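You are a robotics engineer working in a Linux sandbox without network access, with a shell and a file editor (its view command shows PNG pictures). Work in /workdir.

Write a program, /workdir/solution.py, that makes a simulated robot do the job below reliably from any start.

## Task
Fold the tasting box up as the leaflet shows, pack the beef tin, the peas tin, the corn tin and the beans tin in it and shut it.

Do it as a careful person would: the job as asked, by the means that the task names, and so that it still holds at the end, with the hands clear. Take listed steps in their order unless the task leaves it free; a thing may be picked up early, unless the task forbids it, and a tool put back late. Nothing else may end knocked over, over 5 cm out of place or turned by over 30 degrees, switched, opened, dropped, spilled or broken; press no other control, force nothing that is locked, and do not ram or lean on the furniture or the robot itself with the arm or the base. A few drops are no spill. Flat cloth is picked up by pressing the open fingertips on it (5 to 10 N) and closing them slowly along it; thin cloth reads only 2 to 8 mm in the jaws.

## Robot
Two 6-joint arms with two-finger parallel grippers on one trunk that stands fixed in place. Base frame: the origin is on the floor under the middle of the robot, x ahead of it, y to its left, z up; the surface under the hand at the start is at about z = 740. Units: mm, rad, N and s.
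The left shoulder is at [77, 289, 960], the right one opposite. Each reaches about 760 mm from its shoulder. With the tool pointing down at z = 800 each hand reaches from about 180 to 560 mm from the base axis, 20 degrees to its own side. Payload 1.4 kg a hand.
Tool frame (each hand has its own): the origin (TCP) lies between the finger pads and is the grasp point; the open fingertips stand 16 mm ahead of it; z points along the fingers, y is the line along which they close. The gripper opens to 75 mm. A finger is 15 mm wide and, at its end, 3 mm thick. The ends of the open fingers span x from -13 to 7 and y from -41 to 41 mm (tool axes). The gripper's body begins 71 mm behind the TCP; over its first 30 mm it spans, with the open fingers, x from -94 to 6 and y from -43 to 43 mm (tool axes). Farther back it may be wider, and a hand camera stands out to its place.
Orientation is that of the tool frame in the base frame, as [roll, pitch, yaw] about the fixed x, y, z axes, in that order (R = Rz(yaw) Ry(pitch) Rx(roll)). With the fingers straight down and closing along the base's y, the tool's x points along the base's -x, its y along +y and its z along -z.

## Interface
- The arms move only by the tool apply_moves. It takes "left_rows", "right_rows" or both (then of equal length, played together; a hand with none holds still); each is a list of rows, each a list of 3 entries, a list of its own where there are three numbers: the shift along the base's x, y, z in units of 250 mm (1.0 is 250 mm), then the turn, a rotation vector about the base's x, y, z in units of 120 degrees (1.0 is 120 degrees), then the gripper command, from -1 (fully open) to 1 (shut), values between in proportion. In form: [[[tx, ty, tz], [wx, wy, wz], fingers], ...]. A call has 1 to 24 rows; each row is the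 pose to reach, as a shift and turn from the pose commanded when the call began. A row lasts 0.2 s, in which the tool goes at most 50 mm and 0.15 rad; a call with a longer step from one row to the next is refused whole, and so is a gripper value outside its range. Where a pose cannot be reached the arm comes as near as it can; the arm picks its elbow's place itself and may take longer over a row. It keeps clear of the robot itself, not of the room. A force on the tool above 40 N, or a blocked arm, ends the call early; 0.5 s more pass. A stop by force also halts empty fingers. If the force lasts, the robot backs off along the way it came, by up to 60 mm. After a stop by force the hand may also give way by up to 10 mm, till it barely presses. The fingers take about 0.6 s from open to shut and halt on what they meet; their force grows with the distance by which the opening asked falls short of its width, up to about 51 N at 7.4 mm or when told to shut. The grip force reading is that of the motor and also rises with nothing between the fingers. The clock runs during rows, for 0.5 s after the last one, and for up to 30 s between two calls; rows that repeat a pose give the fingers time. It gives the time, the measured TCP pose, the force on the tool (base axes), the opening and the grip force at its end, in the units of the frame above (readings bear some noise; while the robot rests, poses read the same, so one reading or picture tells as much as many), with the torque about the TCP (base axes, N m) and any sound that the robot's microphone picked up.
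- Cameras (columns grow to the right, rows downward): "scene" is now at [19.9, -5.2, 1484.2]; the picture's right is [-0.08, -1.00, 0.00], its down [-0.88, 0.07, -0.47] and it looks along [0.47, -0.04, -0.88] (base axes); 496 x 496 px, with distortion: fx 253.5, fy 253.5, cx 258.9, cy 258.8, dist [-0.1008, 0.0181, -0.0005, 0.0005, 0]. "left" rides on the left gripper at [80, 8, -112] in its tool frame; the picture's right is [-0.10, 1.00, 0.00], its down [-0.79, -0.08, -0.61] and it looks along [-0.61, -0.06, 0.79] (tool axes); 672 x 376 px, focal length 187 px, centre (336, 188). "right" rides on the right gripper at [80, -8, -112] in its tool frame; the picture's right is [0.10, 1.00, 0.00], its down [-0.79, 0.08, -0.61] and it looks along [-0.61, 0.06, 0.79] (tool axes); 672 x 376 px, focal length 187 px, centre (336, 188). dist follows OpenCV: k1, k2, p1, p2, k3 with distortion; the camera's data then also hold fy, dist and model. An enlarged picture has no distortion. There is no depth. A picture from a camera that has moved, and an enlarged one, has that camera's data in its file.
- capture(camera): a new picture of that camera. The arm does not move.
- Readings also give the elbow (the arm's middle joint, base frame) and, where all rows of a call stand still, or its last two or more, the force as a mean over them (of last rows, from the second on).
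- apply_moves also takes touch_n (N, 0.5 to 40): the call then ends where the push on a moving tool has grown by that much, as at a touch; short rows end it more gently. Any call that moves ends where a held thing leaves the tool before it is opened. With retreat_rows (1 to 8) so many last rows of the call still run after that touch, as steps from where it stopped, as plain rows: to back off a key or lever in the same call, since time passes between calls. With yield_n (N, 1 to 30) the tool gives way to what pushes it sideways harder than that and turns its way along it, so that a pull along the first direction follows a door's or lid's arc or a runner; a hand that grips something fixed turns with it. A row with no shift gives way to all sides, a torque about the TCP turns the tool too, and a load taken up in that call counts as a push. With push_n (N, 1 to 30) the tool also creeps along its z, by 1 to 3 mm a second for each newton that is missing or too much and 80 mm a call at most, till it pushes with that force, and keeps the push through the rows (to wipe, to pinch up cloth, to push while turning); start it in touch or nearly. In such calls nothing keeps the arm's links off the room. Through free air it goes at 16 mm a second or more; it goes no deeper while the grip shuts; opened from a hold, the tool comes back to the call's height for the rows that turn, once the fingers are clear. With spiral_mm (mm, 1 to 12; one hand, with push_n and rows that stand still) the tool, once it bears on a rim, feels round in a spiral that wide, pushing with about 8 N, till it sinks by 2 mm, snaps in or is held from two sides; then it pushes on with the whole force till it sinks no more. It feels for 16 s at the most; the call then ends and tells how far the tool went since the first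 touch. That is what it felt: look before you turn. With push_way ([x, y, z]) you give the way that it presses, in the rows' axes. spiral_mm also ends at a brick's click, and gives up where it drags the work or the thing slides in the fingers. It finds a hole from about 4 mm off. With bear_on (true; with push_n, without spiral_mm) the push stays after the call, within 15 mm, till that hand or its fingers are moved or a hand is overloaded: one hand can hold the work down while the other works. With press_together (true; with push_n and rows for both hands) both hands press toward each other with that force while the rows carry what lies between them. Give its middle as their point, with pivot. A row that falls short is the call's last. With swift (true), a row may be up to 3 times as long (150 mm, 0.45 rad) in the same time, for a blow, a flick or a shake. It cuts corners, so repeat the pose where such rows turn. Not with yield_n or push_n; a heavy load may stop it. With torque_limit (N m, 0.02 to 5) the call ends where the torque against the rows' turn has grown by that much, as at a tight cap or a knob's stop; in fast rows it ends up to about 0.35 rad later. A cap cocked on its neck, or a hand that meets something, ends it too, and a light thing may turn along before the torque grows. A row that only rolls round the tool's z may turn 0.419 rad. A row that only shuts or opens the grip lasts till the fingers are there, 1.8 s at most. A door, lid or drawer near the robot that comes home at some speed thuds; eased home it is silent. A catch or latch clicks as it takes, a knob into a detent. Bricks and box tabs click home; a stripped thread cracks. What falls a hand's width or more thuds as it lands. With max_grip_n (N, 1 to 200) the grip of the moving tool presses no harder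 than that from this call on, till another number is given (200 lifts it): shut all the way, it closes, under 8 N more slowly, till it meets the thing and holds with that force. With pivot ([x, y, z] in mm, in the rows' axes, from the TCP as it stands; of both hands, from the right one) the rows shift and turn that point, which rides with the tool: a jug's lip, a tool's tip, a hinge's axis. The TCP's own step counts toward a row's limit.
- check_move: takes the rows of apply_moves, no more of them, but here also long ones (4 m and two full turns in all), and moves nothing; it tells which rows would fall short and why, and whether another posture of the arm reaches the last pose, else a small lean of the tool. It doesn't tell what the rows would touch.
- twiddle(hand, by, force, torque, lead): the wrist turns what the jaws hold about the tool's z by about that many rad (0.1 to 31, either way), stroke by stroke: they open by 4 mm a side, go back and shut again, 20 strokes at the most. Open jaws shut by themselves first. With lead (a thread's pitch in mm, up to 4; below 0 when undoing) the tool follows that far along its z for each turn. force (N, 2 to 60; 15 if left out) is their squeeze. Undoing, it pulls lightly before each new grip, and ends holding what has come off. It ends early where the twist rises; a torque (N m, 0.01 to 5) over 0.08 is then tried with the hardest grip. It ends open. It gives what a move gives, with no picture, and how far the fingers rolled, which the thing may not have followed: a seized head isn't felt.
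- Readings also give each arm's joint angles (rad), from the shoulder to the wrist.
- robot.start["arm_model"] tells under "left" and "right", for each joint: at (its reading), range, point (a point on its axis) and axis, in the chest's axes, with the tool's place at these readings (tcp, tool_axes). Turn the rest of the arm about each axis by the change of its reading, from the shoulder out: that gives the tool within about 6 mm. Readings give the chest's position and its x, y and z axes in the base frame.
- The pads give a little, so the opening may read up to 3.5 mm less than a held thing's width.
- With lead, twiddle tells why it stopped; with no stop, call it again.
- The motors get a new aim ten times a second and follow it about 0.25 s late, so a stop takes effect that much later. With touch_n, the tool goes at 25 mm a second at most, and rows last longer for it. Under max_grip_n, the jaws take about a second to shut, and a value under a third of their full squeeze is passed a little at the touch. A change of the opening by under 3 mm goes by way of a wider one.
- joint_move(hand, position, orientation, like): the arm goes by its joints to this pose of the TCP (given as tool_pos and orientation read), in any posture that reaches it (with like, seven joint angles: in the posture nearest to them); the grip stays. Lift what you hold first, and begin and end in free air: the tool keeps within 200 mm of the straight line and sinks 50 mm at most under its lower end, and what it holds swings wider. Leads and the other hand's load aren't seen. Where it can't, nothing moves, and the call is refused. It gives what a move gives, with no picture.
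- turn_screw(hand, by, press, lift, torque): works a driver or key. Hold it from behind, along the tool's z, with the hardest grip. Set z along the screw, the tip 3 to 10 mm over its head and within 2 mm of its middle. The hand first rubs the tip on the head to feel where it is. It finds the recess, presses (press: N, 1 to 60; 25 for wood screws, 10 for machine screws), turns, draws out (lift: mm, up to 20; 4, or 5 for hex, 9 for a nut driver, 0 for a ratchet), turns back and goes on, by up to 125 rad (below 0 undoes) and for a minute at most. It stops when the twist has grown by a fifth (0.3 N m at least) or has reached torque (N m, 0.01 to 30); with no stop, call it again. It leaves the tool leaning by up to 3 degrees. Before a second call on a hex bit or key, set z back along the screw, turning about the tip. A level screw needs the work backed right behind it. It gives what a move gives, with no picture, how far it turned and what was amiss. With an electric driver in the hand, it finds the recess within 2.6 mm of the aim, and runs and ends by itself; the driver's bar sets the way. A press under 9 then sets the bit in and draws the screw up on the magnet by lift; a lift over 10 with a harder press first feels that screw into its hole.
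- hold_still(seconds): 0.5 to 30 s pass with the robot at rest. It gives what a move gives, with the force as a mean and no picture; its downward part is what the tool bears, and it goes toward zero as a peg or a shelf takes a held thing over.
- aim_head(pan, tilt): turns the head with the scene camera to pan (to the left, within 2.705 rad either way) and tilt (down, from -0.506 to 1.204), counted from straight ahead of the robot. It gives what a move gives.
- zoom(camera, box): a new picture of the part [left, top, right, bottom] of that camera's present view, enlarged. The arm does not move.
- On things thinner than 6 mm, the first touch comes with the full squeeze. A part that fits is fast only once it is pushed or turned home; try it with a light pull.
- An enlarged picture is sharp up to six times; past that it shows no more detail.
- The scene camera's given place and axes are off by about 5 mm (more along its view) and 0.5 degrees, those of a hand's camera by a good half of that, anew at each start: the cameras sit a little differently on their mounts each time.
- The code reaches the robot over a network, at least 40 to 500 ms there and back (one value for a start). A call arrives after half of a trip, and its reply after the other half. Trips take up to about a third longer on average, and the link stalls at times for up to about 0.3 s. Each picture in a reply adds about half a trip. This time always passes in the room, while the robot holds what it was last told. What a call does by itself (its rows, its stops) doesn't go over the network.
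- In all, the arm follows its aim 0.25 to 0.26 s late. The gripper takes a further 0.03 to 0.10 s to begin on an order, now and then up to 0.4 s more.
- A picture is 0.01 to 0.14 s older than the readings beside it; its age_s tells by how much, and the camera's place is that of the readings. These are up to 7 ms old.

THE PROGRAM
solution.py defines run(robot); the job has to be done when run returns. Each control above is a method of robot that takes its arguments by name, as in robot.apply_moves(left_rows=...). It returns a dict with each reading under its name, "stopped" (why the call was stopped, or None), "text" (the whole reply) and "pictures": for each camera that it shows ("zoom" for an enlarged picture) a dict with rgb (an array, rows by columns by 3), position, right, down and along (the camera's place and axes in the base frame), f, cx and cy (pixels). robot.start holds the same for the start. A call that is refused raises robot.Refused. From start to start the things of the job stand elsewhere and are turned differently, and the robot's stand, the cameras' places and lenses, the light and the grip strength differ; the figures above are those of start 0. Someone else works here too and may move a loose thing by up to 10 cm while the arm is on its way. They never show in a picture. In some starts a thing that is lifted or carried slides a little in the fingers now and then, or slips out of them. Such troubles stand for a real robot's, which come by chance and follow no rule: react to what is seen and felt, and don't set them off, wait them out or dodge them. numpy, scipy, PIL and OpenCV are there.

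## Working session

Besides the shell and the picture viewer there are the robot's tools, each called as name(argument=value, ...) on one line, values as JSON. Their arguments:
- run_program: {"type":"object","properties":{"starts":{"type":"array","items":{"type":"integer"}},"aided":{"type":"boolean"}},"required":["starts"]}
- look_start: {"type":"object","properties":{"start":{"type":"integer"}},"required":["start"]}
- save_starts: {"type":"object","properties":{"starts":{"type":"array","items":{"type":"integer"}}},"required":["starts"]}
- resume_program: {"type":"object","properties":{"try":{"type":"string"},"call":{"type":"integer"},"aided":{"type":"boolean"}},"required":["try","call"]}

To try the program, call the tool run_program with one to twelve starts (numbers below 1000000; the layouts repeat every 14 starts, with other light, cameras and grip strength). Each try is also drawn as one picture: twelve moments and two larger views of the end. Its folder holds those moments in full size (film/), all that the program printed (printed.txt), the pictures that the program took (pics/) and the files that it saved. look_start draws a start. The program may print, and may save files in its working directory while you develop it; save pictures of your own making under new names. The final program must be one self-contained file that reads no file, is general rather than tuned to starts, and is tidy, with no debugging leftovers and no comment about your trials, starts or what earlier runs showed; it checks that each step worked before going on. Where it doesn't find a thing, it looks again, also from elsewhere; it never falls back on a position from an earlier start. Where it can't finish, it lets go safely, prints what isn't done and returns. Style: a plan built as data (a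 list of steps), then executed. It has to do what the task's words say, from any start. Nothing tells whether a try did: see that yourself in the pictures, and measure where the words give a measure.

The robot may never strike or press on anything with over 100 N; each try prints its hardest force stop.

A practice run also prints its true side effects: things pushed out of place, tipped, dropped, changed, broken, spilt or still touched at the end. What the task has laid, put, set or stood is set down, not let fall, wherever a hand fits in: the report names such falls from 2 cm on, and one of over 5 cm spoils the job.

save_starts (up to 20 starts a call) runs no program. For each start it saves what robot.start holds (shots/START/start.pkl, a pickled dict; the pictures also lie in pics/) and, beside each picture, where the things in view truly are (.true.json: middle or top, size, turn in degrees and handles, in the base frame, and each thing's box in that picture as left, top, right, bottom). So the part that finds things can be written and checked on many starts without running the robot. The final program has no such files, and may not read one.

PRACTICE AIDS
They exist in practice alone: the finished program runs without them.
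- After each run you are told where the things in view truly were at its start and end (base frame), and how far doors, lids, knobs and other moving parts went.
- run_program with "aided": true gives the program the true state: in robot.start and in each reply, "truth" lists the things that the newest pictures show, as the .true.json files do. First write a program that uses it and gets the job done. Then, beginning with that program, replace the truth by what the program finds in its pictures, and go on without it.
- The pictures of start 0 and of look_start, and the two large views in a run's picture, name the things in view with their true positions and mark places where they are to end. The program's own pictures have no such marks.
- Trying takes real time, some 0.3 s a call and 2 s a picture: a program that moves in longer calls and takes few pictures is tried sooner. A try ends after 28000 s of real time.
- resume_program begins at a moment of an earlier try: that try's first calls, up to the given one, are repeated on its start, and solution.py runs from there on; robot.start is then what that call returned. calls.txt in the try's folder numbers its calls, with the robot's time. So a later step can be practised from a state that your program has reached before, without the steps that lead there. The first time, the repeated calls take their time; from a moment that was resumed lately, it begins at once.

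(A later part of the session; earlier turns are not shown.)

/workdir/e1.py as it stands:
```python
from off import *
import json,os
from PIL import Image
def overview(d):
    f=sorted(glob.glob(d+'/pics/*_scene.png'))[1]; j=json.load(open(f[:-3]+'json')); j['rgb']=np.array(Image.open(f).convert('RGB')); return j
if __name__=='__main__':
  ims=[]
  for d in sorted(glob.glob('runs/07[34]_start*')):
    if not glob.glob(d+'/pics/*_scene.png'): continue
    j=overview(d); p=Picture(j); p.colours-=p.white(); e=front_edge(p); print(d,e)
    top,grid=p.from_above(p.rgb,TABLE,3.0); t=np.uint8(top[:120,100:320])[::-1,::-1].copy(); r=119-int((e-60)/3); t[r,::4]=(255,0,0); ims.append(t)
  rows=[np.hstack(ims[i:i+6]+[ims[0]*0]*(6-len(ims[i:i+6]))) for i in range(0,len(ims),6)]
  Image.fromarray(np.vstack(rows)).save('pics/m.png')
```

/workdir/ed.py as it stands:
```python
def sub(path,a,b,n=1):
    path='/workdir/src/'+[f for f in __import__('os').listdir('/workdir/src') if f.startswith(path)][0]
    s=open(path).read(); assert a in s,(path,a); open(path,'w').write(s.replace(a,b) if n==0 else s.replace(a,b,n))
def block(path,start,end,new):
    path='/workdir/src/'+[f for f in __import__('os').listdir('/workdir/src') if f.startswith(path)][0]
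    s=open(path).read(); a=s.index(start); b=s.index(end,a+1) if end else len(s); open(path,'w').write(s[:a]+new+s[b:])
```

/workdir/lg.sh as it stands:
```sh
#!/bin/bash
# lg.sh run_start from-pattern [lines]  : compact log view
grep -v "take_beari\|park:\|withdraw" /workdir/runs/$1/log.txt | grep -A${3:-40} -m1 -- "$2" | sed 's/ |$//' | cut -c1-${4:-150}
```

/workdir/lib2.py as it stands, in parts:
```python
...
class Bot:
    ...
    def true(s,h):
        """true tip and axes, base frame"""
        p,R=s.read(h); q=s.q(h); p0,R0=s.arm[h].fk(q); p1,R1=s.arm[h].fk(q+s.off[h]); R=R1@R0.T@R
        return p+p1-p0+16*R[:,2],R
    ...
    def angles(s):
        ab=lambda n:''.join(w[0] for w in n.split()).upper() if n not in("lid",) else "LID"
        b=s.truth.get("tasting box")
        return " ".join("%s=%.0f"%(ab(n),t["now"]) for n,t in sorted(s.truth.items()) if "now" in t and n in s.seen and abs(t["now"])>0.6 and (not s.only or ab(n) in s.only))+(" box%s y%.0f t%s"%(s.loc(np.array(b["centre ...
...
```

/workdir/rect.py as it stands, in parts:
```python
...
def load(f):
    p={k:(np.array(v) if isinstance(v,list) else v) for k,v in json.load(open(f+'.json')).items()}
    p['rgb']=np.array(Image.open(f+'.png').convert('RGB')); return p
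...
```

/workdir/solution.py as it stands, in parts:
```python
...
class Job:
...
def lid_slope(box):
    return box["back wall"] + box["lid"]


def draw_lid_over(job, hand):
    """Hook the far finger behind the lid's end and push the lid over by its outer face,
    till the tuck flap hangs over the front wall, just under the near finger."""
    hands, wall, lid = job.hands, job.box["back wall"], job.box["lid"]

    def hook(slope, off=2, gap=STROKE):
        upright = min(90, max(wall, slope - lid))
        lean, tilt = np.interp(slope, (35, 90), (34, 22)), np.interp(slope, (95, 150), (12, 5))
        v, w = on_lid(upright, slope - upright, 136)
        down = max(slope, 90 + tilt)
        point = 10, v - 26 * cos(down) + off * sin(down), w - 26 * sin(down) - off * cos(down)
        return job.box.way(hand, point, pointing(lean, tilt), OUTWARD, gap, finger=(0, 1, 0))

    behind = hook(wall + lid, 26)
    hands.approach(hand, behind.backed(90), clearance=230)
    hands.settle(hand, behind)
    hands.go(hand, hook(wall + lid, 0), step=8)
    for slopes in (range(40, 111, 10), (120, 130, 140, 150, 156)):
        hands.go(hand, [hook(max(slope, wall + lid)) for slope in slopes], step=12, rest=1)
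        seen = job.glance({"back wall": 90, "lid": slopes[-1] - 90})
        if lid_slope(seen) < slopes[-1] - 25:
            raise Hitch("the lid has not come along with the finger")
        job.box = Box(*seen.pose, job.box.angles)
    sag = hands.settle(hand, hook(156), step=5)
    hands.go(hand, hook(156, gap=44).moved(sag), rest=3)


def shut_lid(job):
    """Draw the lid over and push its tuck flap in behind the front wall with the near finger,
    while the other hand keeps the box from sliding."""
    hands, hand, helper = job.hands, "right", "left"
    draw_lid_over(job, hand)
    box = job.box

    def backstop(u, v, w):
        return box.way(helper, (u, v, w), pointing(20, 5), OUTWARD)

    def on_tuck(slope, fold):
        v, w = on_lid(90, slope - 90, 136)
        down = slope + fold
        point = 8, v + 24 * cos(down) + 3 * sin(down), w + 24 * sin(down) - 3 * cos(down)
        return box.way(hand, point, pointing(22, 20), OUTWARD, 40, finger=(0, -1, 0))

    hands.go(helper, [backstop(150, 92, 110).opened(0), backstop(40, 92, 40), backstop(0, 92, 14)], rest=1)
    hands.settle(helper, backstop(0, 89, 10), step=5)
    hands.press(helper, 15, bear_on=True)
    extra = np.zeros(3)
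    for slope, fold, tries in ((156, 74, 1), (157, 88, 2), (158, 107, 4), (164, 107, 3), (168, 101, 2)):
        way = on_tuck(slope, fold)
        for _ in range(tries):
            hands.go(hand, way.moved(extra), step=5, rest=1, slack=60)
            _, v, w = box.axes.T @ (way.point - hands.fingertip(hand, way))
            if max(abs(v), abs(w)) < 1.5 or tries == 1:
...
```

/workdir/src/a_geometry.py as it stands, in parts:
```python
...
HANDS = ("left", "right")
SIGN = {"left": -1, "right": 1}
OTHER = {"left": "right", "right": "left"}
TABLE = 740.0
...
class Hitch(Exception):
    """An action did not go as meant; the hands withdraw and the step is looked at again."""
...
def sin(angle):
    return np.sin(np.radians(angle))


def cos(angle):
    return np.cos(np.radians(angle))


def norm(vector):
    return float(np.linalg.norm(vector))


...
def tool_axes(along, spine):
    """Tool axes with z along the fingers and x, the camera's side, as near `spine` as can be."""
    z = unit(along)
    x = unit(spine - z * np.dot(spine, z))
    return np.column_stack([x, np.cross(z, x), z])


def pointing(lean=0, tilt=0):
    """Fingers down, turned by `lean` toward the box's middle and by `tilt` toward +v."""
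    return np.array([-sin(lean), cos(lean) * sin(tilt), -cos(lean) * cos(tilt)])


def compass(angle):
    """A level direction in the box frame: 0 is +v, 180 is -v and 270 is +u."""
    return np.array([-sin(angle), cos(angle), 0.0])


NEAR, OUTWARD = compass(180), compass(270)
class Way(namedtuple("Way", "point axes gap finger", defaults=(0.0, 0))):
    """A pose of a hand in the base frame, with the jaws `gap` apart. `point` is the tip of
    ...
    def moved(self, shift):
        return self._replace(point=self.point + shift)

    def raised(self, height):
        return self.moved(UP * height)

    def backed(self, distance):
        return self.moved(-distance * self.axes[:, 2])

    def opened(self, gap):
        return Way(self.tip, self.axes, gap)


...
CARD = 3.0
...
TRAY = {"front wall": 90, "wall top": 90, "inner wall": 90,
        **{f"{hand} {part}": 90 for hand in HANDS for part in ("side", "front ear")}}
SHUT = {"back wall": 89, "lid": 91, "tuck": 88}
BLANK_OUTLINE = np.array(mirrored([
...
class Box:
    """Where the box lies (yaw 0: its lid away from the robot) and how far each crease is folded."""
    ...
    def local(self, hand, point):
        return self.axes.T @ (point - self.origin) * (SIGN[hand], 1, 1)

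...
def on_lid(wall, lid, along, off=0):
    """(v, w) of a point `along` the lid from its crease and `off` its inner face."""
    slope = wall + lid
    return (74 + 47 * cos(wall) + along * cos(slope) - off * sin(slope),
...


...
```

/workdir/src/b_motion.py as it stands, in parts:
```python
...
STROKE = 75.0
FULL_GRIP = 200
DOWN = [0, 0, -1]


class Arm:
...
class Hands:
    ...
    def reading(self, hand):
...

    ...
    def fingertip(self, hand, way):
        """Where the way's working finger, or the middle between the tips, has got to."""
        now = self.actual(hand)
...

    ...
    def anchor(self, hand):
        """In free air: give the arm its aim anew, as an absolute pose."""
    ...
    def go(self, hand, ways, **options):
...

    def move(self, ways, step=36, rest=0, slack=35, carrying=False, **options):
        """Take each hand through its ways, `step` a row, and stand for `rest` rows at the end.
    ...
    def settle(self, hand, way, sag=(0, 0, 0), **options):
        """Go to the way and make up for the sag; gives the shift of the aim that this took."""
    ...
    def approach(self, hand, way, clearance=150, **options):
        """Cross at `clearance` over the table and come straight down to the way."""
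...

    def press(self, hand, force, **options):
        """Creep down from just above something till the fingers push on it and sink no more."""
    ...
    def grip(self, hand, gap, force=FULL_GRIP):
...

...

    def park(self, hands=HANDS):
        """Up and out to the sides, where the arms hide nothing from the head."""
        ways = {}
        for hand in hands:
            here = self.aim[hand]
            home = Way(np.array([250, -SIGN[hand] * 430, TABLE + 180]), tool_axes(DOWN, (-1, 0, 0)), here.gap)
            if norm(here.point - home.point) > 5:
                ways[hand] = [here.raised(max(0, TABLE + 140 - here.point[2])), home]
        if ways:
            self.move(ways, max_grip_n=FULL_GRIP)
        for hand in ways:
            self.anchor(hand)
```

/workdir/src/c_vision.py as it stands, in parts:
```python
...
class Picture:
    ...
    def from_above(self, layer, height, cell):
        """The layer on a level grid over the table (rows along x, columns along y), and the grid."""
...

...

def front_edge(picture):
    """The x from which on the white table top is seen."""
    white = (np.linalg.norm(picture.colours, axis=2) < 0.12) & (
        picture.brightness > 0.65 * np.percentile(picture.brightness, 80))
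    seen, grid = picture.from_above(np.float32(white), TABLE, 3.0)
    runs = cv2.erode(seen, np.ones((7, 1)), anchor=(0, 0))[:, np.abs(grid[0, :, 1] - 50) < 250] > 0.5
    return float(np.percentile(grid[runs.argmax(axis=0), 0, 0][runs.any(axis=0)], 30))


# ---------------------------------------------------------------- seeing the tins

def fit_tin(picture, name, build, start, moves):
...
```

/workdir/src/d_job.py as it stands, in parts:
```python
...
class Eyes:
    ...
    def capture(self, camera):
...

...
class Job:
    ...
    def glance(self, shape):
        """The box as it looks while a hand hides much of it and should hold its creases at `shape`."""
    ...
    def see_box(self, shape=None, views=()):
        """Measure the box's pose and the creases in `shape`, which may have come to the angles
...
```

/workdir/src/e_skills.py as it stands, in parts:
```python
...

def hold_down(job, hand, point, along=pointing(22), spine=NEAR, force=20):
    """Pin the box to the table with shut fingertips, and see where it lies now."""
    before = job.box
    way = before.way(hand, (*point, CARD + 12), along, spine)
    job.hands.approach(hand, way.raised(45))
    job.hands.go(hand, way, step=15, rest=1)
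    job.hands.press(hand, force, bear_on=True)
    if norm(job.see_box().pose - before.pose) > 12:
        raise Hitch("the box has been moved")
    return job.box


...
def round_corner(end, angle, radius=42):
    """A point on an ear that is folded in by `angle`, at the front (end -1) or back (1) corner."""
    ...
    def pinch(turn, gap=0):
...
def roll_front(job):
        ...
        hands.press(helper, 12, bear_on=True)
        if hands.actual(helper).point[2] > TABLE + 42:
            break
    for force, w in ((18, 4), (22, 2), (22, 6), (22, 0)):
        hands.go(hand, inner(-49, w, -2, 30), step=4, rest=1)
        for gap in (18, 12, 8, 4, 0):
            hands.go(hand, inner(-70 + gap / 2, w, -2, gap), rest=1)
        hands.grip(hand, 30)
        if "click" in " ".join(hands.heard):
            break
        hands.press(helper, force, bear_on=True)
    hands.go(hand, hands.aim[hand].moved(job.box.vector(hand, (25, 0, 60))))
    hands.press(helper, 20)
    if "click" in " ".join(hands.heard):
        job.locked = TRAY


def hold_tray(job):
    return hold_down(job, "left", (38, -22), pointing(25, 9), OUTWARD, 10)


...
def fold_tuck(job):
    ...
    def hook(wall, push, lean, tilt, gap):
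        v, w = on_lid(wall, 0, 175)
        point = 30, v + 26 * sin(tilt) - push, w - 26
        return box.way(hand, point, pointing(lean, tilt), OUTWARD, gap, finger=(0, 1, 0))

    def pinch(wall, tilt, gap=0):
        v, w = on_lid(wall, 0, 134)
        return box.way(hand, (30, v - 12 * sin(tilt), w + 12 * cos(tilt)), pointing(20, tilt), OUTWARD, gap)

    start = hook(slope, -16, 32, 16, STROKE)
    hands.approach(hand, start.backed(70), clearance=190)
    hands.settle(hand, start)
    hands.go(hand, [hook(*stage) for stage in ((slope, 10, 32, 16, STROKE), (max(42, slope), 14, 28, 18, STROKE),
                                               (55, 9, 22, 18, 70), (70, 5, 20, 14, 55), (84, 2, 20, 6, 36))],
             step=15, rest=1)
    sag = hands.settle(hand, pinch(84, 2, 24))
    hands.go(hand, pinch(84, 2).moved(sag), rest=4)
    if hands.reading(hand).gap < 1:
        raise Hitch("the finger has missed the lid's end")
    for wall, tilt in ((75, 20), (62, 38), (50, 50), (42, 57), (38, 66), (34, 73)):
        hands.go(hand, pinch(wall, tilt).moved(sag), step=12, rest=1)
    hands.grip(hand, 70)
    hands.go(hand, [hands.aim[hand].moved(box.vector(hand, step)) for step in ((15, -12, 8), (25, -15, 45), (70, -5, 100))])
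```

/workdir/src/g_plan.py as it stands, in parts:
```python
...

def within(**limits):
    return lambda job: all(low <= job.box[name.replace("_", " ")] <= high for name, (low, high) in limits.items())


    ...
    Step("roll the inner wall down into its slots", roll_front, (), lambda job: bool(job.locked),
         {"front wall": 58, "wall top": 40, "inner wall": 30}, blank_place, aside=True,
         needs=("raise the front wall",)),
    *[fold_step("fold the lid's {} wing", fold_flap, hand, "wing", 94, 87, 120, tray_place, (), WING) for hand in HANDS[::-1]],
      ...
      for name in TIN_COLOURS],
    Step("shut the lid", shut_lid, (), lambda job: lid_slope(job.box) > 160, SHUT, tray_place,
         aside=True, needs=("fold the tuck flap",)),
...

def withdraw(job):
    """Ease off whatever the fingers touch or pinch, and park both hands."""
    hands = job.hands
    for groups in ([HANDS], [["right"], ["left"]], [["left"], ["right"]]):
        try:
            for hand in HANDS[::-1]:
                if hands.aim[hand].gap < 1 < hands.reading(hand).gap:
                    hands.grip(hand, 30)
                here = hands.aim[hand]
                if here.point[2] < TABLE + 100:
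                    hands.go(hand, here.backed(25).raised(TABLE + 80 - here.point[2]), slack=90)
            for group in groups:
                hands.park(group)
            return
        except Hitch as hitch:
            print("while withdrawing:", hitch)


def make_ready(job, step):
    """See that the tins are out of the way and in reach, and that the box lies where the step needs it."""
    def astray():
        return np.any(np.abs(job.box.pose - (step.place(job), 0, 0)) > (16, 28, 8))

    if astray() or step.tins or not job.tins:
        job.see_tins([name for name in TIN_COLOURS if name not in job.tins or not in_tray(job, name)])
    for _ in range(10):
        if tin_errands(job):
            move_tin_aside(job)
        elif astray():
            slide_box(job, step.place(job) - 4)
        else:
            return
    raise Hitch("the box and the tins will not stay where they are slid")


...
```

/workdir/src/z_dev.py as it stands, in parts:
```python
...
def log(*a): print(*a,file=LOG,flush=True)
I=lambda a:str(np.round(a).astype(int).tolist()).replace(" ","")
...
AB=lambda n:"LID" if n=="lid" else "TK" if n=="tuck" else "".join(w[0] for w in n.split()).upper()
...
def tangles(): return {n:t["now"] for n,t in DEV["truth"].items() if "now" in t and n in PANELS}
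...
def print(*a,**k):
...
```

```bash
cd /workdir; ./lg.sh 074_start34 "=== fold the tuck" 18 140 | tail -13; ./lg.sh 074_start33 "=== fold the tuck" 26 140 | tail -19;  ./lg.sh 074_start31 "=== fold the tuck" 14 140 | tail -9; grep -B8 -A3 "nothing to press" runs/074_start35/log.txt | head -14 | cut -c1-170
```

```text
[890] SEE [331.5,-1.0,1.4] d[0.5,-8.0,-0.6] mis0.3 RW=100/92 1s
[892] fold_tuck:1385 r p[70,233,136] e[3,-5,3] F[0,1,1] o75
[894] fold_tuck:1386 r p[31,251,76] e[1,-3,1] F[2,-5,1] o75
[896] fold_tuck:1386 r p[31,253,77] e[1,-2,1] F[3,-6,0] o75
[898] fold_tuck:1387 r p[27,92,197] e[-3,12,3] F[0,0,1] o37 | BW=75 LID=8
[900] fold_tuck:1390 r p[28,99,196] e[-2,7,2] F[3,-4,0] o24
[902] fold_tuck:1390 r p[33,88,189] e[1,1,-3] F[-3,6,2] o24 | BW=78
[904] fold_tuck:1390 r p[30,93,196] e[1,3,1] F[2,-4,-2] o24
[906] fold_tuck:1391 r p[29,93,196] e[0,2,1] F[2,-4,1] o2 | TK=7
[908] fold_tuck:1395 r p[29,115,191] e[0,0,1] F[-1,4,4] o2 | LID=12 TK=31
[910] fold_tuck:1395 r p[28,151,174] e[-1,1,2] F[1,3,2] o2 | LID=8 TK=63
[912] fold_tuck:1395 r p[29,179,152] e[0,0,3] F[1,1,2] o2 | LID=6 TK=87 box[332,5,2]
[914] fold_tuck:1395 r p[29,197,134] e[0,1,3] F[1,1,3] o2 | TK=102
[923] fold_tuck:1386 r p[32,251,76] e[2,-4,1] F[3,-6,1] o75
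[925] fold_tuck:1386 r p[28,259,77] e[-1,1,3] F[2,-8,-1] o75 | LID=-2
[927] fold_tuck:1386 r p[32,250,67] e[1,-3,-5] F[-2,8,-1] o75
[929] fold_tuck:1387 r p[26,90,196] e[-4,10,1] F[0,0,0] o36 | BW=76 LID=7 box[330,-9,2]
[931] fold_tuck:1390 r p[28,99,196] e[-2,7,3] F[2,-3,0] o24
[933] fold_tuck:1390 r p[33,88,189] e[1,1,-2] F[-3,6,1] o24 | BW=78
[935] fold_tuck:1390 r p[29,94,196] e[0,3,1] F[2,-5,-3] o24
[937] fold_tuck:1391 r p[29,93,196] e[-1,2,1] F[3,-4,1] o2 | TK=7
[939] fold_tuck:1395 r p[29,115,190] e[0,0,1] F[0,2,3] o2 | LID=12 TK=31
[941] fold_tuck:1395 r p[29,150,174] e[0,0,2] F[-2,3,1] o2 | LID=8 TK=63
[943] fold_tuck:1395 r p[31,179,151] e[2,0,2] F[0,0,2] o2 | LID=5 TK=88
[945] fold_tuck:1395 r p[31,196,132] e[1,0,1] F[-1,0,2] o2 | TK=103
[947] fold_tuck:1395 r p[30,203,119] e[1,0,0] F[-1,0,2] o2 | LID=3 TK=116
[949] fold_tuck:1395 r p[30,210,106] e[0,-1,-1] F[-1,0,3] o2 | TK=128
[951] fold_tuck:1396 r p[29,211,109] e[0,0,1] F[1,-2,1] o70 | LID=-1 TK=65
[953] fold_tuck:1397 r p[101,207,215] e[2,2,7] F[-1,3,-2] o70 | BW=29
[960] SEE [331.8,-12.2,1.1] d[0.8,-2.2,-0.9] mis0.3 BW=31/29 TK=67/65 RW=99/91 3s
=== pack the beef tin (call 960, 1608 s real, 1032 s robot)
[961] TIN beef scene [331,237,100] d[-0.2,-3.0,0.0,-0.5]
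[907] SEE [332.2,-5.0,1.5] d[-4.8,0.0,-0.5] mis0.1 LID=0/6 2s
[909] fold_tuck:1385 r p[69,241,122] e[2,-3,0] F[0,2,1] o75
[911] fold_tuck:1386 r p[31,259,65] e[1,-1,1] F[3,-6,0] o75 | LID=-2
[913] fold_tuck:1387 r p[31,84,193] e[1,3,-2] F[0,1,-2] o36 | BW=32
[915] fold_tuck:1390 r p[29,95,195] e[-1,2,2] F[3,-4,-1] o24
[917] fold_tuck:1390 r p[32,89,191] e[1,-1,-2] F[-2,4,2] o24
[919] fold_tuck:1390 r p[29,95,195] e[0,1,1] F[3,-4,-2] o24
[921] fold_tuck:1391 r p[29,94,196] e[0,1,1] F[1,-5,-1] o0
!! fold the tuck flap: the finger has missed the lid's end
[160] move_tin_a:1040 l p[-227,14,61] e[-1,-3,1] F[0,-1,1] o0 |
[161] TIN beef left [250,231,15] d[-5.0,-9.0,0.0,-0.5]
[163] slide:959 l p[-225,13,32] e[0,-2,0] F[-2,0,1] o0 | beef[242,305,0]
[165] slide:959 l p[-225,16,32] e[1,-1,0] F[-1,-2,1] o0 | beef[238,322,0]
[167] slide:960 l p[-226,15,23] e[-1,-2,2] F[0,-1,1] o0 |
[169] slide:961 l p[-226,15,2] e[0,-2,-19] F[1,1,1] o0 |
[171] slide:961 l p[-226,15,-4] e[0,0,-7] F[1,1,-1] o0 |
[173] slide:961 l p[-226,15,-5] e[0,0,0] F[1,0,6] o0 |
!! fold up the right side: the finger has found nothing to press on
[175] withdraw:1663 l p[-221,25,99] e[1,6,-6] F[1,0,-1] o0 |
[177] park:439 l p[-418,70,178] e[-1,1,-2] F[-1,-2,0] o0 |
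[179] SEE [296.6,9.9,15.8] d[-3.4,-7.1,-0.2] mis0.6 RS=0/0 RFE=6/-0 RBE=1/0 4s
```

```bash
cd /workdir; cat > p1.py <<'E'
from ed import *
block('c_','def front_edge','# ---------------------------------------------------------------- seeing the tins','''def front_edge(picture):
    """The x of the table's front edge: the farthest place where the view turns much lighter all across."""
    seen, grid = picture.from_above(np.ascontiguousarray(picture.rgb[..., 2]), TABLE, 3.0)
    seen = np.log(seen[:102, np.abs(grid[0, :, 1] - 100) < 250] + 8)
    rise = np.percentile(seen[6:] - seen[:-6], 65, axis=1)
    last = np.flatnonzero(rise >= 0.35 * rise.max()).max()
    rise[:max(0, last - 8)] = 0
    return float(grid[rise.argmax() + 3, 0, 0])


''')
sub('e_','''def hold_down(job, hand, point, along=pointing(22), spine=NEAR, force=20):
    """Pin the box to the table with shut fingertips, and see where it lies now."""
    before = job.box
    way = before.way(hand, (*point, CARD + 12), along, spine)''','''def hold_down(job, hand, point, along=pointing(22), spine=NEAR, force=20, height=CARD):
    """Pin the box to the table with shut fingertips, and see where it lies now."""
    before = job.box
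    way = before.way(hand, (*point, height + 12), along, spine)''')
sub('e_','pointing(25, 9), OUTWARD, 10)','pointing(25, 9), OUTWARD, 14)')
sub('e_','''        point = 30, v + 26 * sin(tilt) - push, w - 26
''','''        point = 28, v + 26 * sin(tilt) - push, w - 26
''')
block('e_','    start = hook(slope, -16, 32, 16, STROKE)','    sag = hands.settle(hand, pinch(84, 2, 24))','''    start = box.way(hand, (25, *on_lid(slope, 0, 175 - 56 / cos(slope))), pointing(40, 7), OUTWARD, STROKE,
                    finger=(0, -1, 0))
    hands.approach(hand, start.backed(70), clearance=190)
    hands.go(hand, start, step=20, rest=1)
    hands.go(hand, [hook(*stage) for stage in ((slope, 10, 38, 9, STROKE), (max(42, slope), 14, 30, 16, STROKE),
                                               (55, 9, 22, 18, 70), (70, 5, 20, 14, 55), (84, 2, 20, 6, 36))],
             step=15, rest=1)
''')
sub('e_','''    if "click" in " ".join(hands.heard):
        job.locked = TRAY
''','''    if "click" not in " ".join(hands.heard):
        hands.park()
        if job.see_box(SPRUNG_BACK)["front wall"] < 82:
            raise Hitch("the tabs have not caught")
    job.locked = TRAY
    job.box.angles.update(TRAY)
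''')
sub('a_','SHUT = {','SPRUNG_BACK = {"front wall": 55, "wall top": 45, "inner wall": 32}\nSHUT = {')
sub('g_','''         {"front wall": 58, "wall top": 40, "inner wall": 30}, blank_place, aside=True,
         needs=("raise the front wall",)),''','''         SPRUNG_BACK, blank_place, aside=True, needs=("raise the front wall",)),''')
sub('g_','''def within(''','''def shutting_place(job):
    """Near enough to reach behind the lid, with all of the box on the table."""
    return max(324, job.edge + 88)


def within(''')
sub('g_','''lambda job: lid_slope(job.box) > 160, SHUT, tray_place,''','''lambda job: lid_slope(job.box) > 160, SHUT, shutting_place,''')
block('g_','def withdraw(job)','def make_ready','''def free_hand(hands, hand):
    """Let go of whatever the fingers pinch or straddle, and rise clear of it."""
    gap = hands.reading(hand).gap
    if hands.aim[hand].gap < 1 and gap > 40:
        hands.press(hand, 4)
    if 1 < gap < STROKE - 5:
        hands.grip(hand, min(STROKE, gap + 25))
    here = hands.aim[hand]
    clear = here.backed(25).raised(max(0, TABLE + 60 - here.point[2]))
    if gap > 1:
        hands.go(hand, [clear, clear.opened(STROKE).raised(max(0, TABLE + 210 - clear.point[2]))], slack=90)
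    else:
        hands.go(hand, clear, slack=90)


def withdraw(job):
    """Free and park both hands, one after the other if they are in each other's way."""
    hands = job.hands
    for groups in ([HANDS], [["right"], ["left"]], [["left"], ["right"]]):
        try:
            for hand in HANDS[::-1]:
                if not hands.parked(hand):
                    free_hand(hands, hand)
            for group in groups:
                hands.park(group)
            return
        except Hitch as hitch:
            print("while withdrawing:", hitch)


''')
block('b_','    def park(self','\n\n\n' if False else None,'''    def parked(self, hand):
        return norm(self.aim[hand].point - HOME[hand].point) < 5

    def park(self, hands=HANDS):
        """Up and out to the sides, where the arms hide nothing from the head."""
        ways = {hand: [here.raised(max(0, TABLE + 140 - here.point[2])), HOME[hand].opened(here.gap)]
                for hand, here in self.aim.items() if hand in hands and not self.parked(hand)}
        if ways:
            self.move(ways, max_grip_n=FULL_GRIP)
        for hand in ways:
            self.anchor(hand)


''')
sub('b_','''DOWN = [0, 0, -1]
''','''DOWN = [0, 0, -1]
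HOME = {hand: Way(np.array([250, -SIGN[hand] * 430, TABLE + 180]), tool_axes(DOWN, (-1, 0, 0))) for hand in HANDS}
''')
block('f_','def draw_lid_over','def shut_lid','''def draw_lid_over(job, hand):
    """Hook the far finger behind the lid's end and push the lid over by its outer face, till the tuck flap
    hangs over the front wall, just under the near finger. The other hand pins the box by that wall's top."""
    hands, wall, lid = job.hands, job.box["back wall"], job.box["lid"]
    box = hold_down(job, OTHER[hand], (66, -69), pointing(45), NEAR, 14, height=48)

    def hook(slope, off=2, gap=STROKE):
        upright = min(90, max(wall, slope - lid))
        lean, tilt = np.interp(slope, (35, 90), (36, 22)), np.interp(slope, (35, 70, 95, 150), (5, 12, 12, 5))
        v, w = on_lid(upright, slope - upright, 136)
        down = max(slope, 90 + tilt)
        point = 10, v - 26 * cos(down) + off * sin(down), w - 26 * sin(down) - off * cos(down)
        return box.way(hand, point, pointing(lean, tilt), OUTWARD, gap, finger=(0, 1, 0))

    behind = hook(wall + lid, 24)
    hands.approach(hand, behind.backed(90), clearance=230)
    hands.go(hand, behind, step=20, rest=1)
    hands.go(hand, hook(wall + lid, 0), step=8)
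    for slopes in (range(40, 111, 10), (120, 130, 140, 150, 156)):
        hands.go(hand, [hook(max(slope, wall + lid)) for slope in slopes], step=12, rest=1)
        seen = job.glance({"back wall": 90, "lid": slopes[-1] - 90})
        if lid_slope(seen) < slopes[-1] - 25:
            raise Hitch("the lid has not come along with the finger")
        job.box = Box(*seen.pose, job.box.angles)
    sag = hands.settle(hand, hook(156), step=5)
    hands.go(hand, hook(156, gap=44).moved(sag), rest=3)


''')
sub('f_','''    hands.go(helper, [backstop(150, 92, 110).opened(0), backstop(40, 92, 40), backstop(0, 92, 14)], rest=1)
''','''    hands.go(helper, [hands.aim[helper].backed(70), backstop(150, 92, 110), backstop(40, 92, 40), backstop(0, 92, 14)],
             rest=1)
''')
E
python3 p1.py; tail -30 src/b_motion.py | head -20; python3 e1.py | tr '\n' ' '
cat > x7.py <<'E'

def fold_back_ear(job, hand):
    hands, box = job.hands, hold_down(job, OTHER[hand], (25, -15))
    c=hands.robot.check_move(right_rows=[[[0,0,0],[0,0,0],0]]); log("check keys",list(c))
    def inner(angle, lean, gap, radius=42):
        return box.way(hand, round_corner(1, angle, radius), pointing(lean), compass(175), gap, finger=(-1, 0, 0))
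    hands.approach(hand, inner(-55, 28, 20, 44).backed(80))
    hands.go(hand, inner(-55, 28, 20, 44), step=25)
    for stage in ((-35,28,20),(-20, 28, 20),(-10,27,23),(0,27,27), (10, 26, 30),(20,23,37),(30,21,43), (40, 18, 50),(52,13,57), (65, 8, 65)):
        hands.go(hand, inner(*stage), step=15)
        job.eyes.capture(hand)
        log("   ",stage,"tip",I(box.local(hand,hands.fingertip(hand,inner(*stage)))),{AB(n):round(v,1) for n,v in tangles().items() if n in (hand+" side",hand+" back ear","back wall","lid")})
    raise SystemExit
E
./mk.py CHECK=True TRIES=1 exp=x7.py "resume=074_start28:fold in the right back ear"
```

```text
    def press(self, hand, force, **options):
        """Creep down from just above something till the fingers push on it and sink no more."""
        for _ in range(4):
            height = self.reading(hand).point[2]
            self.go(hand, self.aim[hand], rest=3 if force > 10 else 8, slack=90, push_n=force, push_way=DOWN, **options)
            self.rebase(hand)
            if force > 10 or height - self.reading(hand).point[2] < 5:
                return

    def grip(self, hand, gap, force=FULL_GRIP):
        self.go(hand, self.aim[hand].opened(gap), rest=3, max_grip_n=force)

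    def lift(self, hand, height):
        self.go(hand, self.aim[hand].raised(height))
        self.anchor(hand)

    def parked(self, hand):
        return norm(self.aim[hand].point - HOME[hand].point) < 5

runs/073_start14 198.0 runs/073_start15 198.0 runs/073_start17 180.0 runs/073_start18 198.0 runs/073_start19 201.0 runs/073_start20 195.0 runs/073_start21 177.0 runs/073_start22 246.0 runs/073_start23 303.0 runs/073_start24 198.0 runs/073_start26 189.0 runs/073_start27 192.0 runs/074_start28 192.0 runs/074_start29 183.0 runs/074_start30 261.0 runs/074_start31 186.0 runs/074_start33 198.0 runs/074_start34 204.0 runs/074_start35 186.0 runs/074_start36 249.0 runs/074_start37 288.0 runs/074_start38 192.0 runs/074_start39 192.0 runs/074_start41 201.0 resume at call 434 fold in the right back ear
```

resume_program(try="074_start28", call=434, aided=true)

```text
start 28: the program ran to its end; ended at 1045 s after 438 calls; force stops 0; side effects: none; picture: runs/075_start28/film.png
truly, at the start (base frame, mm): tasting box middle [467.0, -88.0, 741.0], turned -124.0 degrees; beef tin middle [390.0, 220.0, 750.0], turned 71.0 degrees; tasting box inside top [469.0, -89.0, 743.0], turned -124.0 degrees; peas tin middle [533.0, 219.0, 750.0], turned 160.0 degrees; corn tin middle [274.0, -228.0, 750.0], turned -139.0 degrees; beans tin middle [407.0, -279.0, 750.0], turned -158.0 degrees; tasting box right front ear middle [323.0, -124.0, 741.0], turned to -0.0 degrees (shut 90.0, open 0.0); tasting box right side middle [406.0, -180.0, 741.0], turned to 0.0 degrees (shut 90.0, open 0.0); tasting box front wall middle [386.0, -34.0, 741.0], turned to -0.0 degrees (shut 90.0, open 0.0); tasting box wall top middle [364.0, -19.0, 741.0], turned to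 -0.0 degrees (shut 90.0, open 0.0); tasting box inner wall middle [342.0, -4.0, 741.0], turned to 0.0 degrees (shut 90.0, open 0.0); tasting box right back ear middle [487.0, -234.0, 741.0], turned to 0.0 degrees (shut 90.0, open 0.0); tasting box back wall middle [549.0, -143.0, 741.0], turned to -0.0 degrees (shut 90.0, open 0.0); tasting box left front ear middle [445.0, 59.0, 741.0], turned to -0.0 degrees (shut 90.0, open 0.0); tasting box left side middle [529.0, 3.0, 741.0], turned to 0.0 degrees (shut 90.0, open 0.0); tasting box right lid wing middle [573.0, -279.0, 741.0], turned to 0.0 degrees (shut 90.0, open 0.0)
truly, at the end (base frame, mm): tasting box middle [323.0, 2.0, 742.0], turned -92.0 degrees; beef tin middle [390.0, 220.0, 750.0], turned 71.0 degrees; tasting box inside top [325.0, 2.0, 743.0], turned -92.0 degrees; peas tin middle [495.0, 273.0, 750.0], turned 167.0 degrees; corn tin middle [330.0, -361.0, 750.0], turned -170.0 degrees; beans tin middle [407.0, -279.0, 750.0], turned -158.0 degrees; tasting box left side middle [326.0, 88.0, 765.0], turned to 89.1 degrees (shut 90.0, open 0.0); tasting box right side middle [321.0, -85.0, 765.0], turned to 89.2 degrees (shut 90.0, open 0.0); tasting box left front ear middle [254.0, 61.0, 765.0], turned to 89.6 degrees (shut 90.0, open 0.0); cup bracket middle [559.0, -655.0, 744.0], turned -90.0 degrees; catch beaker middle [616.0, -540.0, 779.0], turned -90.0 degrees; tasting box right front ear middle [251.0, -54.0, 765.0], turned to 89.6 degrees (shut 90.0, open 0.0); tasting box left back ear middle [394.0, 60.0, 765.0], turned to 93.6 degrees (shut 90.0, open 0.0); tasting box right back ear middle [392.0, -61.0, 765.0], turned to 91.9 degrees (shut 90.0, open 0.0)
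truly, parts that move: tasting box right front ear turns from 90 (shut) to 0 (open) degrees: -0 at the start, -30.8 to 136.8 on the way, 89.6 at the end; tasting box right side turns from 90 (shut) to 0 (open) degrees: 0 at the start, 0 to 147.8 on the way, 89.2 at the end; tasting box front wall turns from 90 (shut) to 0 (open) degrees: -0 at the start, -0 to 90.7 on the way, 89.4 at the end; tasting box wall top turns from 90 (shut) to 0 (open) degrees: -0 at the start, -0 to 92 on the way, 88.1 at the end; tasting box inner wall turns from 90 (shut) to 0 (open) degrees: 0 at the start, 0 to 108.7 on the way, 90.8 at the end; tasting box right back ear turns from 90 (shut) to 0 (open) degrees: 0 at the start, -30.8 to 172.1 on the way, 91.9 at the end; tasting box back wall turns from 90 (shut) to 0 (open) degrees: -0 at the start, -1.2 to 13.1 on the way, -0.1 at the end; tasting box left front ear turns from 90 (shut) to 0 (open) degrees: -0 at the start, -29.8 to 132.9 on the way, 89.6 at the end
```

```bash
cd /workdir; cat runs/075_start28/log.txt | cut -c1-170 | head -50; wc -l runs/074_start28/calls.txt runs/075_start28/calls.txt; sed -n '430,440p' runs/075_start28/calls.txt | cut -c1-150; tail -3 runs/074_start28/calls.txt | cut -c1-150; cat runs/075_start28/printed.txt | tail
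```

```text
=== fold in the right back ear (call 437, 609 s real, 512 s robot)
[439] hold_down:1095 l p[-27,-17,62] e[-2,-2,2] F[-1,-1,1] o0 | LFE=-12 RFE=71 RS=79 LS=83 LBE=-12 RBE=-12 box[433,-4,-4]
[441] hold_down:1096 l p[-27,-15,19] e[-2,0,4] F[1,-1,3] o0 |
[443] hold_down:1097 l p[-26,-17,-1] e[-1,-2,-16] F[-2,-2,8] o0 |
[444] SEE [434.0,-1.0,-3.5] d[1.0,3.0,0.5] mis0.9 RBE=-25/-12 2s
[446] fold_back_:1204 r p[172,95,92] e[3,0,4] F[1,0,1] o20 |
[448] fold_back_:1205 r p[135,93,19] e[3,-3,2] F[1,-3,1] o20 |
[450] fold_back_:1206 r p[72,47,18] e[-1,5,-2] F[1,-1,-1] o30 | RS=86 RBE=140
[452] fold_back_:1208 r p[86,35,17] e[1,-1,-3] F[4,-8,-1] o8 | RS=89 RBE=172 box[433,-8,-3]
[454] fold_back_:1209 r p[86,37,18] e[1,1,-2] F[-3,6,-1] o50 | RS=84 RBE=146
[456] fold_back_:1210 r p[82,41,86] e[-2,5,-4] F[-1,2,0] o50 | RS=77 RBE=95
[458] free_hand:1672 r p[85,38,90] e[0,1,0] F[-1,4,0] o75 | RBE=92
[460] free_hand:1676 r p[77,53,208] e[-2,4,-3] F[0,1,-1] o75 |
[462] free_hand:1678 l p[-29,-8,61] e[3,4,-22] F[0,-1,-2] o0 |
[464] park:440 l p[-418,-205,160] e[1,5,-20] F[-2,2,0] o0 r p[436,-158,178] e[-4,-1,-2] F[0,0,-2] o75 |
[467] SEE [434.0,-5.8,-3.2] d[1.0,2.2,-0.2] mis0.6 RS=79/77 RBE=93/92 7s
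=== fold in the left front ear (call 467, 658 s real, 549 s robot)
[469] hold_down:1095 r p[26,-14,62] e[1,1,2] F[-1,0,1] o0 |
[471] hold_down:1096 r p[27,-15,17] e[2,0,2] F[0,0,2] o0 |
[473] hold_down:1097 r p[25,-17,2] e[0,-2,-13] F[5,1,14] o0 |
[474] SEE [434.0,-6.0,-3.4] d[1.0,2.0,-0.4] mis0.7  2s
[476] fold_front:1187 l p[-164,-102,92] e[-2,-2,1] F[0,1,1] o0 |
[478] fold_front:1188 l p[-124,-104,23] e[-2,-4,1] F[0,1,2] o0 |
[480] fold_front:1189 l p[-50,-43,22] e[5,0,0] F[-1,-2,2] o0 | LFE=132 LS=78
[482] fold_front:1191 l p[-89,-95,101] e[3,5,-1] F[0,-1,-2] o0 | LFE=69
[484] free_hand:1678 r p[29,-13,66] e[-6,4,-17] F[-1,0,-2] o0 |
[486] free_hand:1678 l p[-97,-101,125] e[2,5,-1] F[0,0,-1] o0 |
[488] park:440 l p[-426,-209,179] e[-2,1,-1] F[1,-1,-1] o0 r p[431,-156,165] e[-3,3,-15] F[0,3,1] o0 |
[491] SEE [433.5,-4.0,-3.0] d[0.5,3.0,0.0] mis0.5 LS=80/78 LFE=70/69 7s
=== fold in the left back ear (call 491, 703 s real, 589 s robot)
[493] hold_down:1095 r p[27,-16,61] e[2,-1,1] F[0,-2,1] o0 |
[495] hold_down:1096 r p[26,-15,18] e[1,0,3] F[0,-2,2] o0 |
[497] hold_down:1097 r p[25,-17,2] e[0,-2,-13] F[4,-1,12] o0 |
[498] SEE [433.8,-4.2,-3.1] d[0.8,2.8,-0.1] mis0.5  3s
[500] fold_back_:1204 l p[-171,95,89] e[-1,0,1] F[-1,0,1] o20 | box[433,-6,-3]
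[502] fold_back_:1205 l p[-132,96,20] e[0,1,3] F[0,-5,1] o20 |
[504] fold_back_:1206 l p[-73,52,20] e[1,10,0] F[-2,0,0] o30 | LS=90 LBE=129
[506] fold_back_:1208 l p[-85,40,17] e[0,4,-3] F[2,8,1] o7 | LBE=172
[508] fold_back_:1209 l p[-85,37,18] e[0,1,-2] F[0,-2,0] o50 | LS=81 LBE=142
[510] fold_back_:1210 l p[-84,41,84] e[1,5,-6] F[0,1,0] o50 | LS=77 LBE=97 box[433,-4,-3]
[512] free_hand:1678 r p[30,-12,65] e[-4,5,-18] F[-1,0,-1] o0 | LBE=94
[514] free_hand:1672 l p[-86,35,85] e[-1,-1,-5] F[3,7,1] o75 |
[516] free_hand:1676 l p[-84,42,207] e[0,4,-3] F[0,1,0] o75 |
[518] park:440 l p[-422,-207,180] e[2,0,0] F[-1,2,0] o75 r p[431,-157,163] e[-4,4,-17] F[0,-1,-1] o0 |
[521] SEE [433.5,-2.0,-2.8] d[0.5,2.0,0.2] mis0.5 LS=79/77 LBE=94/94 8s
=== raise the front wall (call 521, 797 s real, 633 s robot)
[523] hold_down:1095 l p[-2,-85,62] e[1,-2,2] F[1,1,2] o0 |
[525] hold_down:1096 l p[-2,-84,17] e[1,-1,2] F[-1,0,2] o0 |
[527] hold_down:1097 l p[-3,-86,-1] e[0,-3,-16] F[-7,-7,26] o0 |
[528] SEE [432.8,-1.8,-2.7] d[-0.2,2.2,0.3] mis0.3  2s
  518 runs/074_start28/calls.txt
  872 runs/075_start28/calls.txt
 1390 total
430 503.7 s check_move
431 508.4 s apply_moves
432 509.4 s joint_move
433 510.3 s joint_move
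434 510.5 s zoom
435 511.6 s joint_move
436 512.5 s joint_move
437 512.7 s capture
438 513.2 s check_move
439 517.3 s apply_moves
440 517.6 s check_move
516 620.6 s joint_move
517 621.6 s joint_move
518 621.8 s zoom
```

```bash
cd /workdir; tail -22 runs/075_start28/log.txt | cut -c1-190; grep "^!!\|^===" runs/075_start28/log.txt | cut -c1-150
```

```text
[834] hold_down:1096 r p[43,182,17] e[1,0,2] F[0,-1,2] o0 |
[836] hold_down:1097 r p[42,181,2] e[0,-1,-13] F[6,-3,15] o0 |
[837] SEE [325.0,2.2,-1.5] d[2.0,2.2,0.5] mis0.3 LW=0/10 2s
[839] fold_flap:1154 l p[-116,191,69] e[-1,-1,3] F[-1,-1,1] o38 |
[841] touch_down:1105 l p[-114,191,17] e[-2,-1,2] F[0,0,2] o38 |
[843] touch_down:1106 l p[-114,191,9] e[-2,-1,2] F[-1,0,2] o38 |
[845] touch_down:1107 l p[-114,191,4] e[-1,-1,-2] F[-1,1,7] o38 |
[847] fold_flap:1156 l p[-96,191,3] e[-18,-1,-4] F[-9,-5,9] o39 |
[849] fold_flap:1157 l p[-87,191,18] e[-38,-1,-16] F[-15,-1,4] o39 | LW=35
[851] fold_flap:1161 l p[-84,191,22] e[-39,-1,-14] F[-15,-3,6] o39 | LW=43
[853] fold_flap:1161 l p[-68,191,17] e[-29,-1,-11] F[-9,-6,3] o29 | RW=96 LW=79
[855] fold_flap:1161 l p[-69,190,8] e[-30,-2,-13] F[-8,2,3] o21 | LW=77
[857] fold_flap:1169 l p[-68,190,6] e[-32,-2,-12] F[-12,-5,4] o21 |
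[859] fold_flap:1169 l p[-67,189,3] e[-34,-3,-12] F[-14,-6,4] o21 |
[861] fold_flap:1171 l p[-97,195,74] e[1,3,-9] F[1,1,-2] o20 | LW=42
[863] free_hand:1678 r p[48,181,65] e[-3,4,-18] F[0,-1,-1] o0 |
[865] free_hand:1672 l p[-97,191,75] e[0,-1,-9] F[0,0,-2] o46 |
[867] free_hand:1676 l p[-104,197,206] e[3,10,-4] F[0,-6,0] o75 |
[869] park:440 l p[-422,-87,175] e[3,-1,-5] F[-1,2,0] o75 r p[430,-57,162] e[-4,7,-18] F[1,2,0] o0 |
[872] SEE [325.2,3.2,-1.3] d[2.2,1.2,0.7] mis0.4 LW=44/42 3s
spent {'joint_move': 19, 'capture': 2, 'apply_moves': 491, 'zoom': 30} cpu 76
END call 872, 1360 s real {'LFE': 90, 'RFE': 90, 'RS': 89, 'LS': 89, 'FW': 89, 'LBE': 94, 'BW': 0, 'WT': 88, 'IW': 91, 'RBE': 92, 'RW': 95, 'LW': 42, 'LID': 0, 'TK': 0}
=== fold in the right back ear (call 437, 609 s real, 512 s robot)
=== fold in the left front ear (call 467, 658 s real, 549 s robot)
=== fold in the left back ear (call 491, 703 s real, 589 s robot)
=== raise the front wall (call 521, 797 s real, 633 s robot)
=== roll the inner wall down into its slots (call 593, 927 s real, 725 s robot)
=== raise the front wall (call 593, 927 s real, 725 s robot)
=== fold the lid's right wing (call 690, 1090 s real, 831 s robot)
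=== fold the lid's left wing (call 798, 1230 s real, 955 s robot)
```

```bash
cd /workdir; for s in 074_start29 074_start33 074_start35 074_start38 073_start21 074_start31 074_start34; do echo $s; grep -A17 "=== fold in the left back ear" runs/$s/log.txt | grep "SEE\|fold_back\|hold_down:.*[15] r" | sed -n 1,7p | cut -c1-130; done
```

```text
074_start29
[505] hold_down:1095 r p[26,-17,1] e[1,-2,-14] F[6,-1,14] o0 |
[506] SEE [431.8,-3.2,-1.5] d[-6.2,-4.2,-0.5] mis0.7  2s
[508] fold_back_:1202 l p[-172,94,90] e[-2,-1,2] F[0,-7,0] o20 |
[510] fold_back_:1203 l p[-131,91,33] e[1,-4,15] F[-3,-7,16] o19 |
[512] fold_back_:1204 l p[-72,47,19] e[1,5,-1] F[-1,0,0] o30 | LS=90 box[439,2,-2]
[514] fold_back_:1206 l p[-86,35,18] e[-1,-1,-2] F[3,7,-1] o8 | LS=88
[516] fold_back_:1207 l p[-86,35,18] e[-1,-1,-2] F[2,7,-1] o50 | LS=82
074_start33
[459] hold_down:1095 r p[26,-17,0] e[1,-2,-15] F[5,-2,14] o0 |
[460] SEE [426.0,-6.2,-3.9] d[-1.0,-2.2,0.1] mis0.5  2s
[462] fold_back_:1202 l p[-170,92,90] e[-1,-3,2] F[0,-6,0] o20 |
[464] fold_back_:1203 l p[-137,89,32] e[-5,-6,14] F[-6,-1,18] o20 |
[466] fold_back_:1204 l p[-75,40,17] e[-1,-2,-3] F[2,7,0] o30 | LS=88 LBE=-6
[468] fold_back_:1206 l p[-88,34,18] e[-3,-2,-2] F[2,6,-1] o7 |
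[470] fold_back_:1207 l p[-86,35,18] e[-1,-1,-2] F[-1,-1,-1] o50 | LS=81
074_start35
[566] hold_down:1095 r p[25,-17,1] e[0,-2,-14] F[4,-2,12] o0 |
[567] SEE [422.0,2.5,2.0] d[-3.0,-7.5,0.0] mis0.7  2s
[569] fold_back_:1202 l p[-170,95,89] e[0,-1,1] F[0,-6,1] o20 |
[571] fold_back_:1203 l p[-133,91,26] e[-1,-4,8] F[-2,-5,13] o20 |
[573] fold_back_:1204 l p[-75,39,17] e[-1,-3,-3] F[1,4,-1] o30 | LBE=0 LS=85
[575] fold_back_:1206 l p[-87,35,18] e[-2,-1,-2] F[3,5,-1] o7 |
[577] fold_back_:1207 l p[-85,38,20] e[0,2,0] F[-1,-2,0] o51 | LS=77 box[425,11,2]
074_start38
[484] hold_down:1095 r p[28,-17,-1] e[3,-2,-16] F[5,-1,13] o0 |
[485] SEE [421.8,8.0,0.7] d[-5.2,1.0,-0.3] mis0.6  2s
[487] fold_back_:1202 l p[-169,91,90] e[0,-5,2] F[0,0,0] o21 |
[489] fold_back_:1203 l p[-133,92,26] e[-1,-4,9] F[-2,-5,11] o20 |
[491] fold_back_:1204 l p[-76,40,19] e[-2,-2,-1] F[2,6,-1] o30 | LS=85 LBE=-0
[493] fold_back_:1206 l p[-88,34,18] e[-3,-2,-2] F[3,6,-2] o7 | LS=86
[495] fold_back_:1207 l p[-87,35,18] e[-2,-1,-2] F[2,5,0] o50 | LS=82
073_start21
[479] hold_down:1081 r p[25,-18,-1] e[0,-3,-16] F[3,0,12] o0 |
[480] SEE [423.0,-1.8,0.6] d[-7.0,-1.8,-0.4] mis0.8  2s
[482] fold_back_:1188 l p[-170,96,92] e[0,1,4] F[-1,0,1] o20 | box[430,1,1]
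[484] fold_back_:1189 l p[-135,94,29] e[-3,-1,12] F[-4,1,16] o20 |
[486] fold_back_:1190 l p[-74,40,17] e[0,-2,-3] F[3,6,-1] o30 | LBE=-5 LS=88
[488] fold_back_:1192 l p[-87,34,18] e[-2,-2,-2] F[2,6,-1] o6 |
[490] fold_back_:1193 l p[-87,33,17] e[-2,-3,-3] F[0,0,0] o50 |
074_start31
[481] hold_down:1095 r p[25,-18,-2] e[0,-3,-17] F[4,-2,10] o0 |
[482] SEE [421.8,5.2,-1.7] d[-7.2,-0.8,0.3] mis0.7  2s
[484] fold_back_:1202 l p[-171,95,91] e[-2,0,3] F[0,-2,1] o20 |
[486] fold_back_:1203 l p[-134,93,19] e[-2,-2,2] F[0,0,2] o20 |
[488] fold_back_:1204 l p[-72,51,19] e[2,9,-2] F[-1,-1,-1] o30 | LS=88 LBE=135 RBE=91
[490] fold_back_:1206 l p[-86,37,17] e[-1,1,-3] F[-3,-8,0] o7 | LS=90 LBE=172 box[429,9,-2]
[492] fold_back_:1207 l p[-85,39,17] e[0,3,-3] F[0,0,0] o50 | LS=83 LBE=142 RS=72 RBE=86 STOP stopped in row 1 (right hand): the f
074_start34
[474] hold_down:1095 r p[26,-17,0] e[1,-2,-15] F[5,-1,16] o0 |
[475] SEE [427.8,0.0,0.7] d[-1.2,-9.0,-0.3] mis0.6  2s
[477] fold_back_:1202 l p[-170,93,87] e[-1,-2,-1] F[1,5,0] o20 |
[479] fold_back_:1203 l p[-133,92,21] e[-1,-3,4] F[-1,0,1] o20 |
[481] fold_back_:1204 l p[-74,42,17] e[0,0,-3] F[3,6,-1] o30 | LBE=140 LS=88 box[429,11,1]
[483] fold_back_:1206 l p[-86,38,17] e[-1,2,-3] F[0,1,0] o7 | LBE=172 LS=90
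[485] fold_back_:1207 l p[-86,37,18] e[-1,1,-2] F[2,2,-2] o50 | LBE=143 LS=84
```

```bash
cd /workdir; python3 - <<'E'
import json,glob
for s in range(14):
    seen={}
    for f in glob.glob(f'shots/{s}/**/*.true.json',recursive=True):
        d=json.load(open(f)); d=d if isinstance(d,list) else d.get('things',d)
        for t in d:
            if 'basket' in t['name'] and 'inside' not in t['name']: seen[t['name']]=({k:v for k,v in t.items() if k in('centre','size','yaw','top')})
    print(s,seen)
E
grep -h "^\[" runs/07[345]_start*/log.txt | python3 -c "
import sys,re,collections
c=collections.defaultdict(list)
for l in sys.stdin:
    m=re.match(r'\[\d+\] (\w+):(\d+) ([lr]) p\[(.*?)\] e\[(.*?)\] F\[(.*?)\]',l)
    if not m: continue
    e=list(map(int,m[5].split(','))); F=list(map(int,m[6].split(',')))
    if e[2]>=6 and F[2]>=9 and m[1] not in ('roll','shut_lid','draw_lid_o'): c[m[1],m[3]].append(m[4]+'/%d/%d'%(e[2],F[2]))
for k,v in c.items(): print(k,len(v),v[:9])
"
```

```text
0 {}
1 {}
2 {}
3 {}
4 {}
5 {}
6 {}
7 {}
8 {}
9 {}
10 {}
11 {}
12 {}
13 {}
('fold_flap', 'r') 41 ['47,-4,21/6/15', '42,192,10/6/15', '43,192,10/8/13', '43,192,10/9/17', '43,192,10/11/16', '43,192,9/11/18', '45,-5,24/7/13', '45,-5,23/8/14', '44,-5,22/8/14']
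('fold_back_', 'l') 14 ['-135,93,31/13/19', '-135,89,25/8/9', '-136,92,32/15/16', '-137,91,27/10/13', '-135,94,29/12/16', '-135,93,25/8/10', '-134,90,34/16/19', '-136,93,28/11/15', '-131,91,33/15/16']
('roll_front', 'r') 5 ['29,-53,55/7/18', '30,-56,48/13/38', '28,-59,53/21/16', '29,-53,56/7/12', '28,-54,55/19/14']
('fold_flap', 'l') 23 ['-41,191,9/6/14', '-42,191,9/7/14', '-42,192,9/8/14', '-42,192,9/8/15', '-48,-5,25/6/12', '-47,-5,24/7/12', '-47,-6,22/8/14', '-46,-5,21/8/15', '-41,192,10/6/12']
('slide_box', 'r') 3 ['93,-5,111/34/9', '97,-28,92/15/25', '99,-33,88/56/26']
('side_view', 'r') 1 ['192,-15,75/15/17']
```

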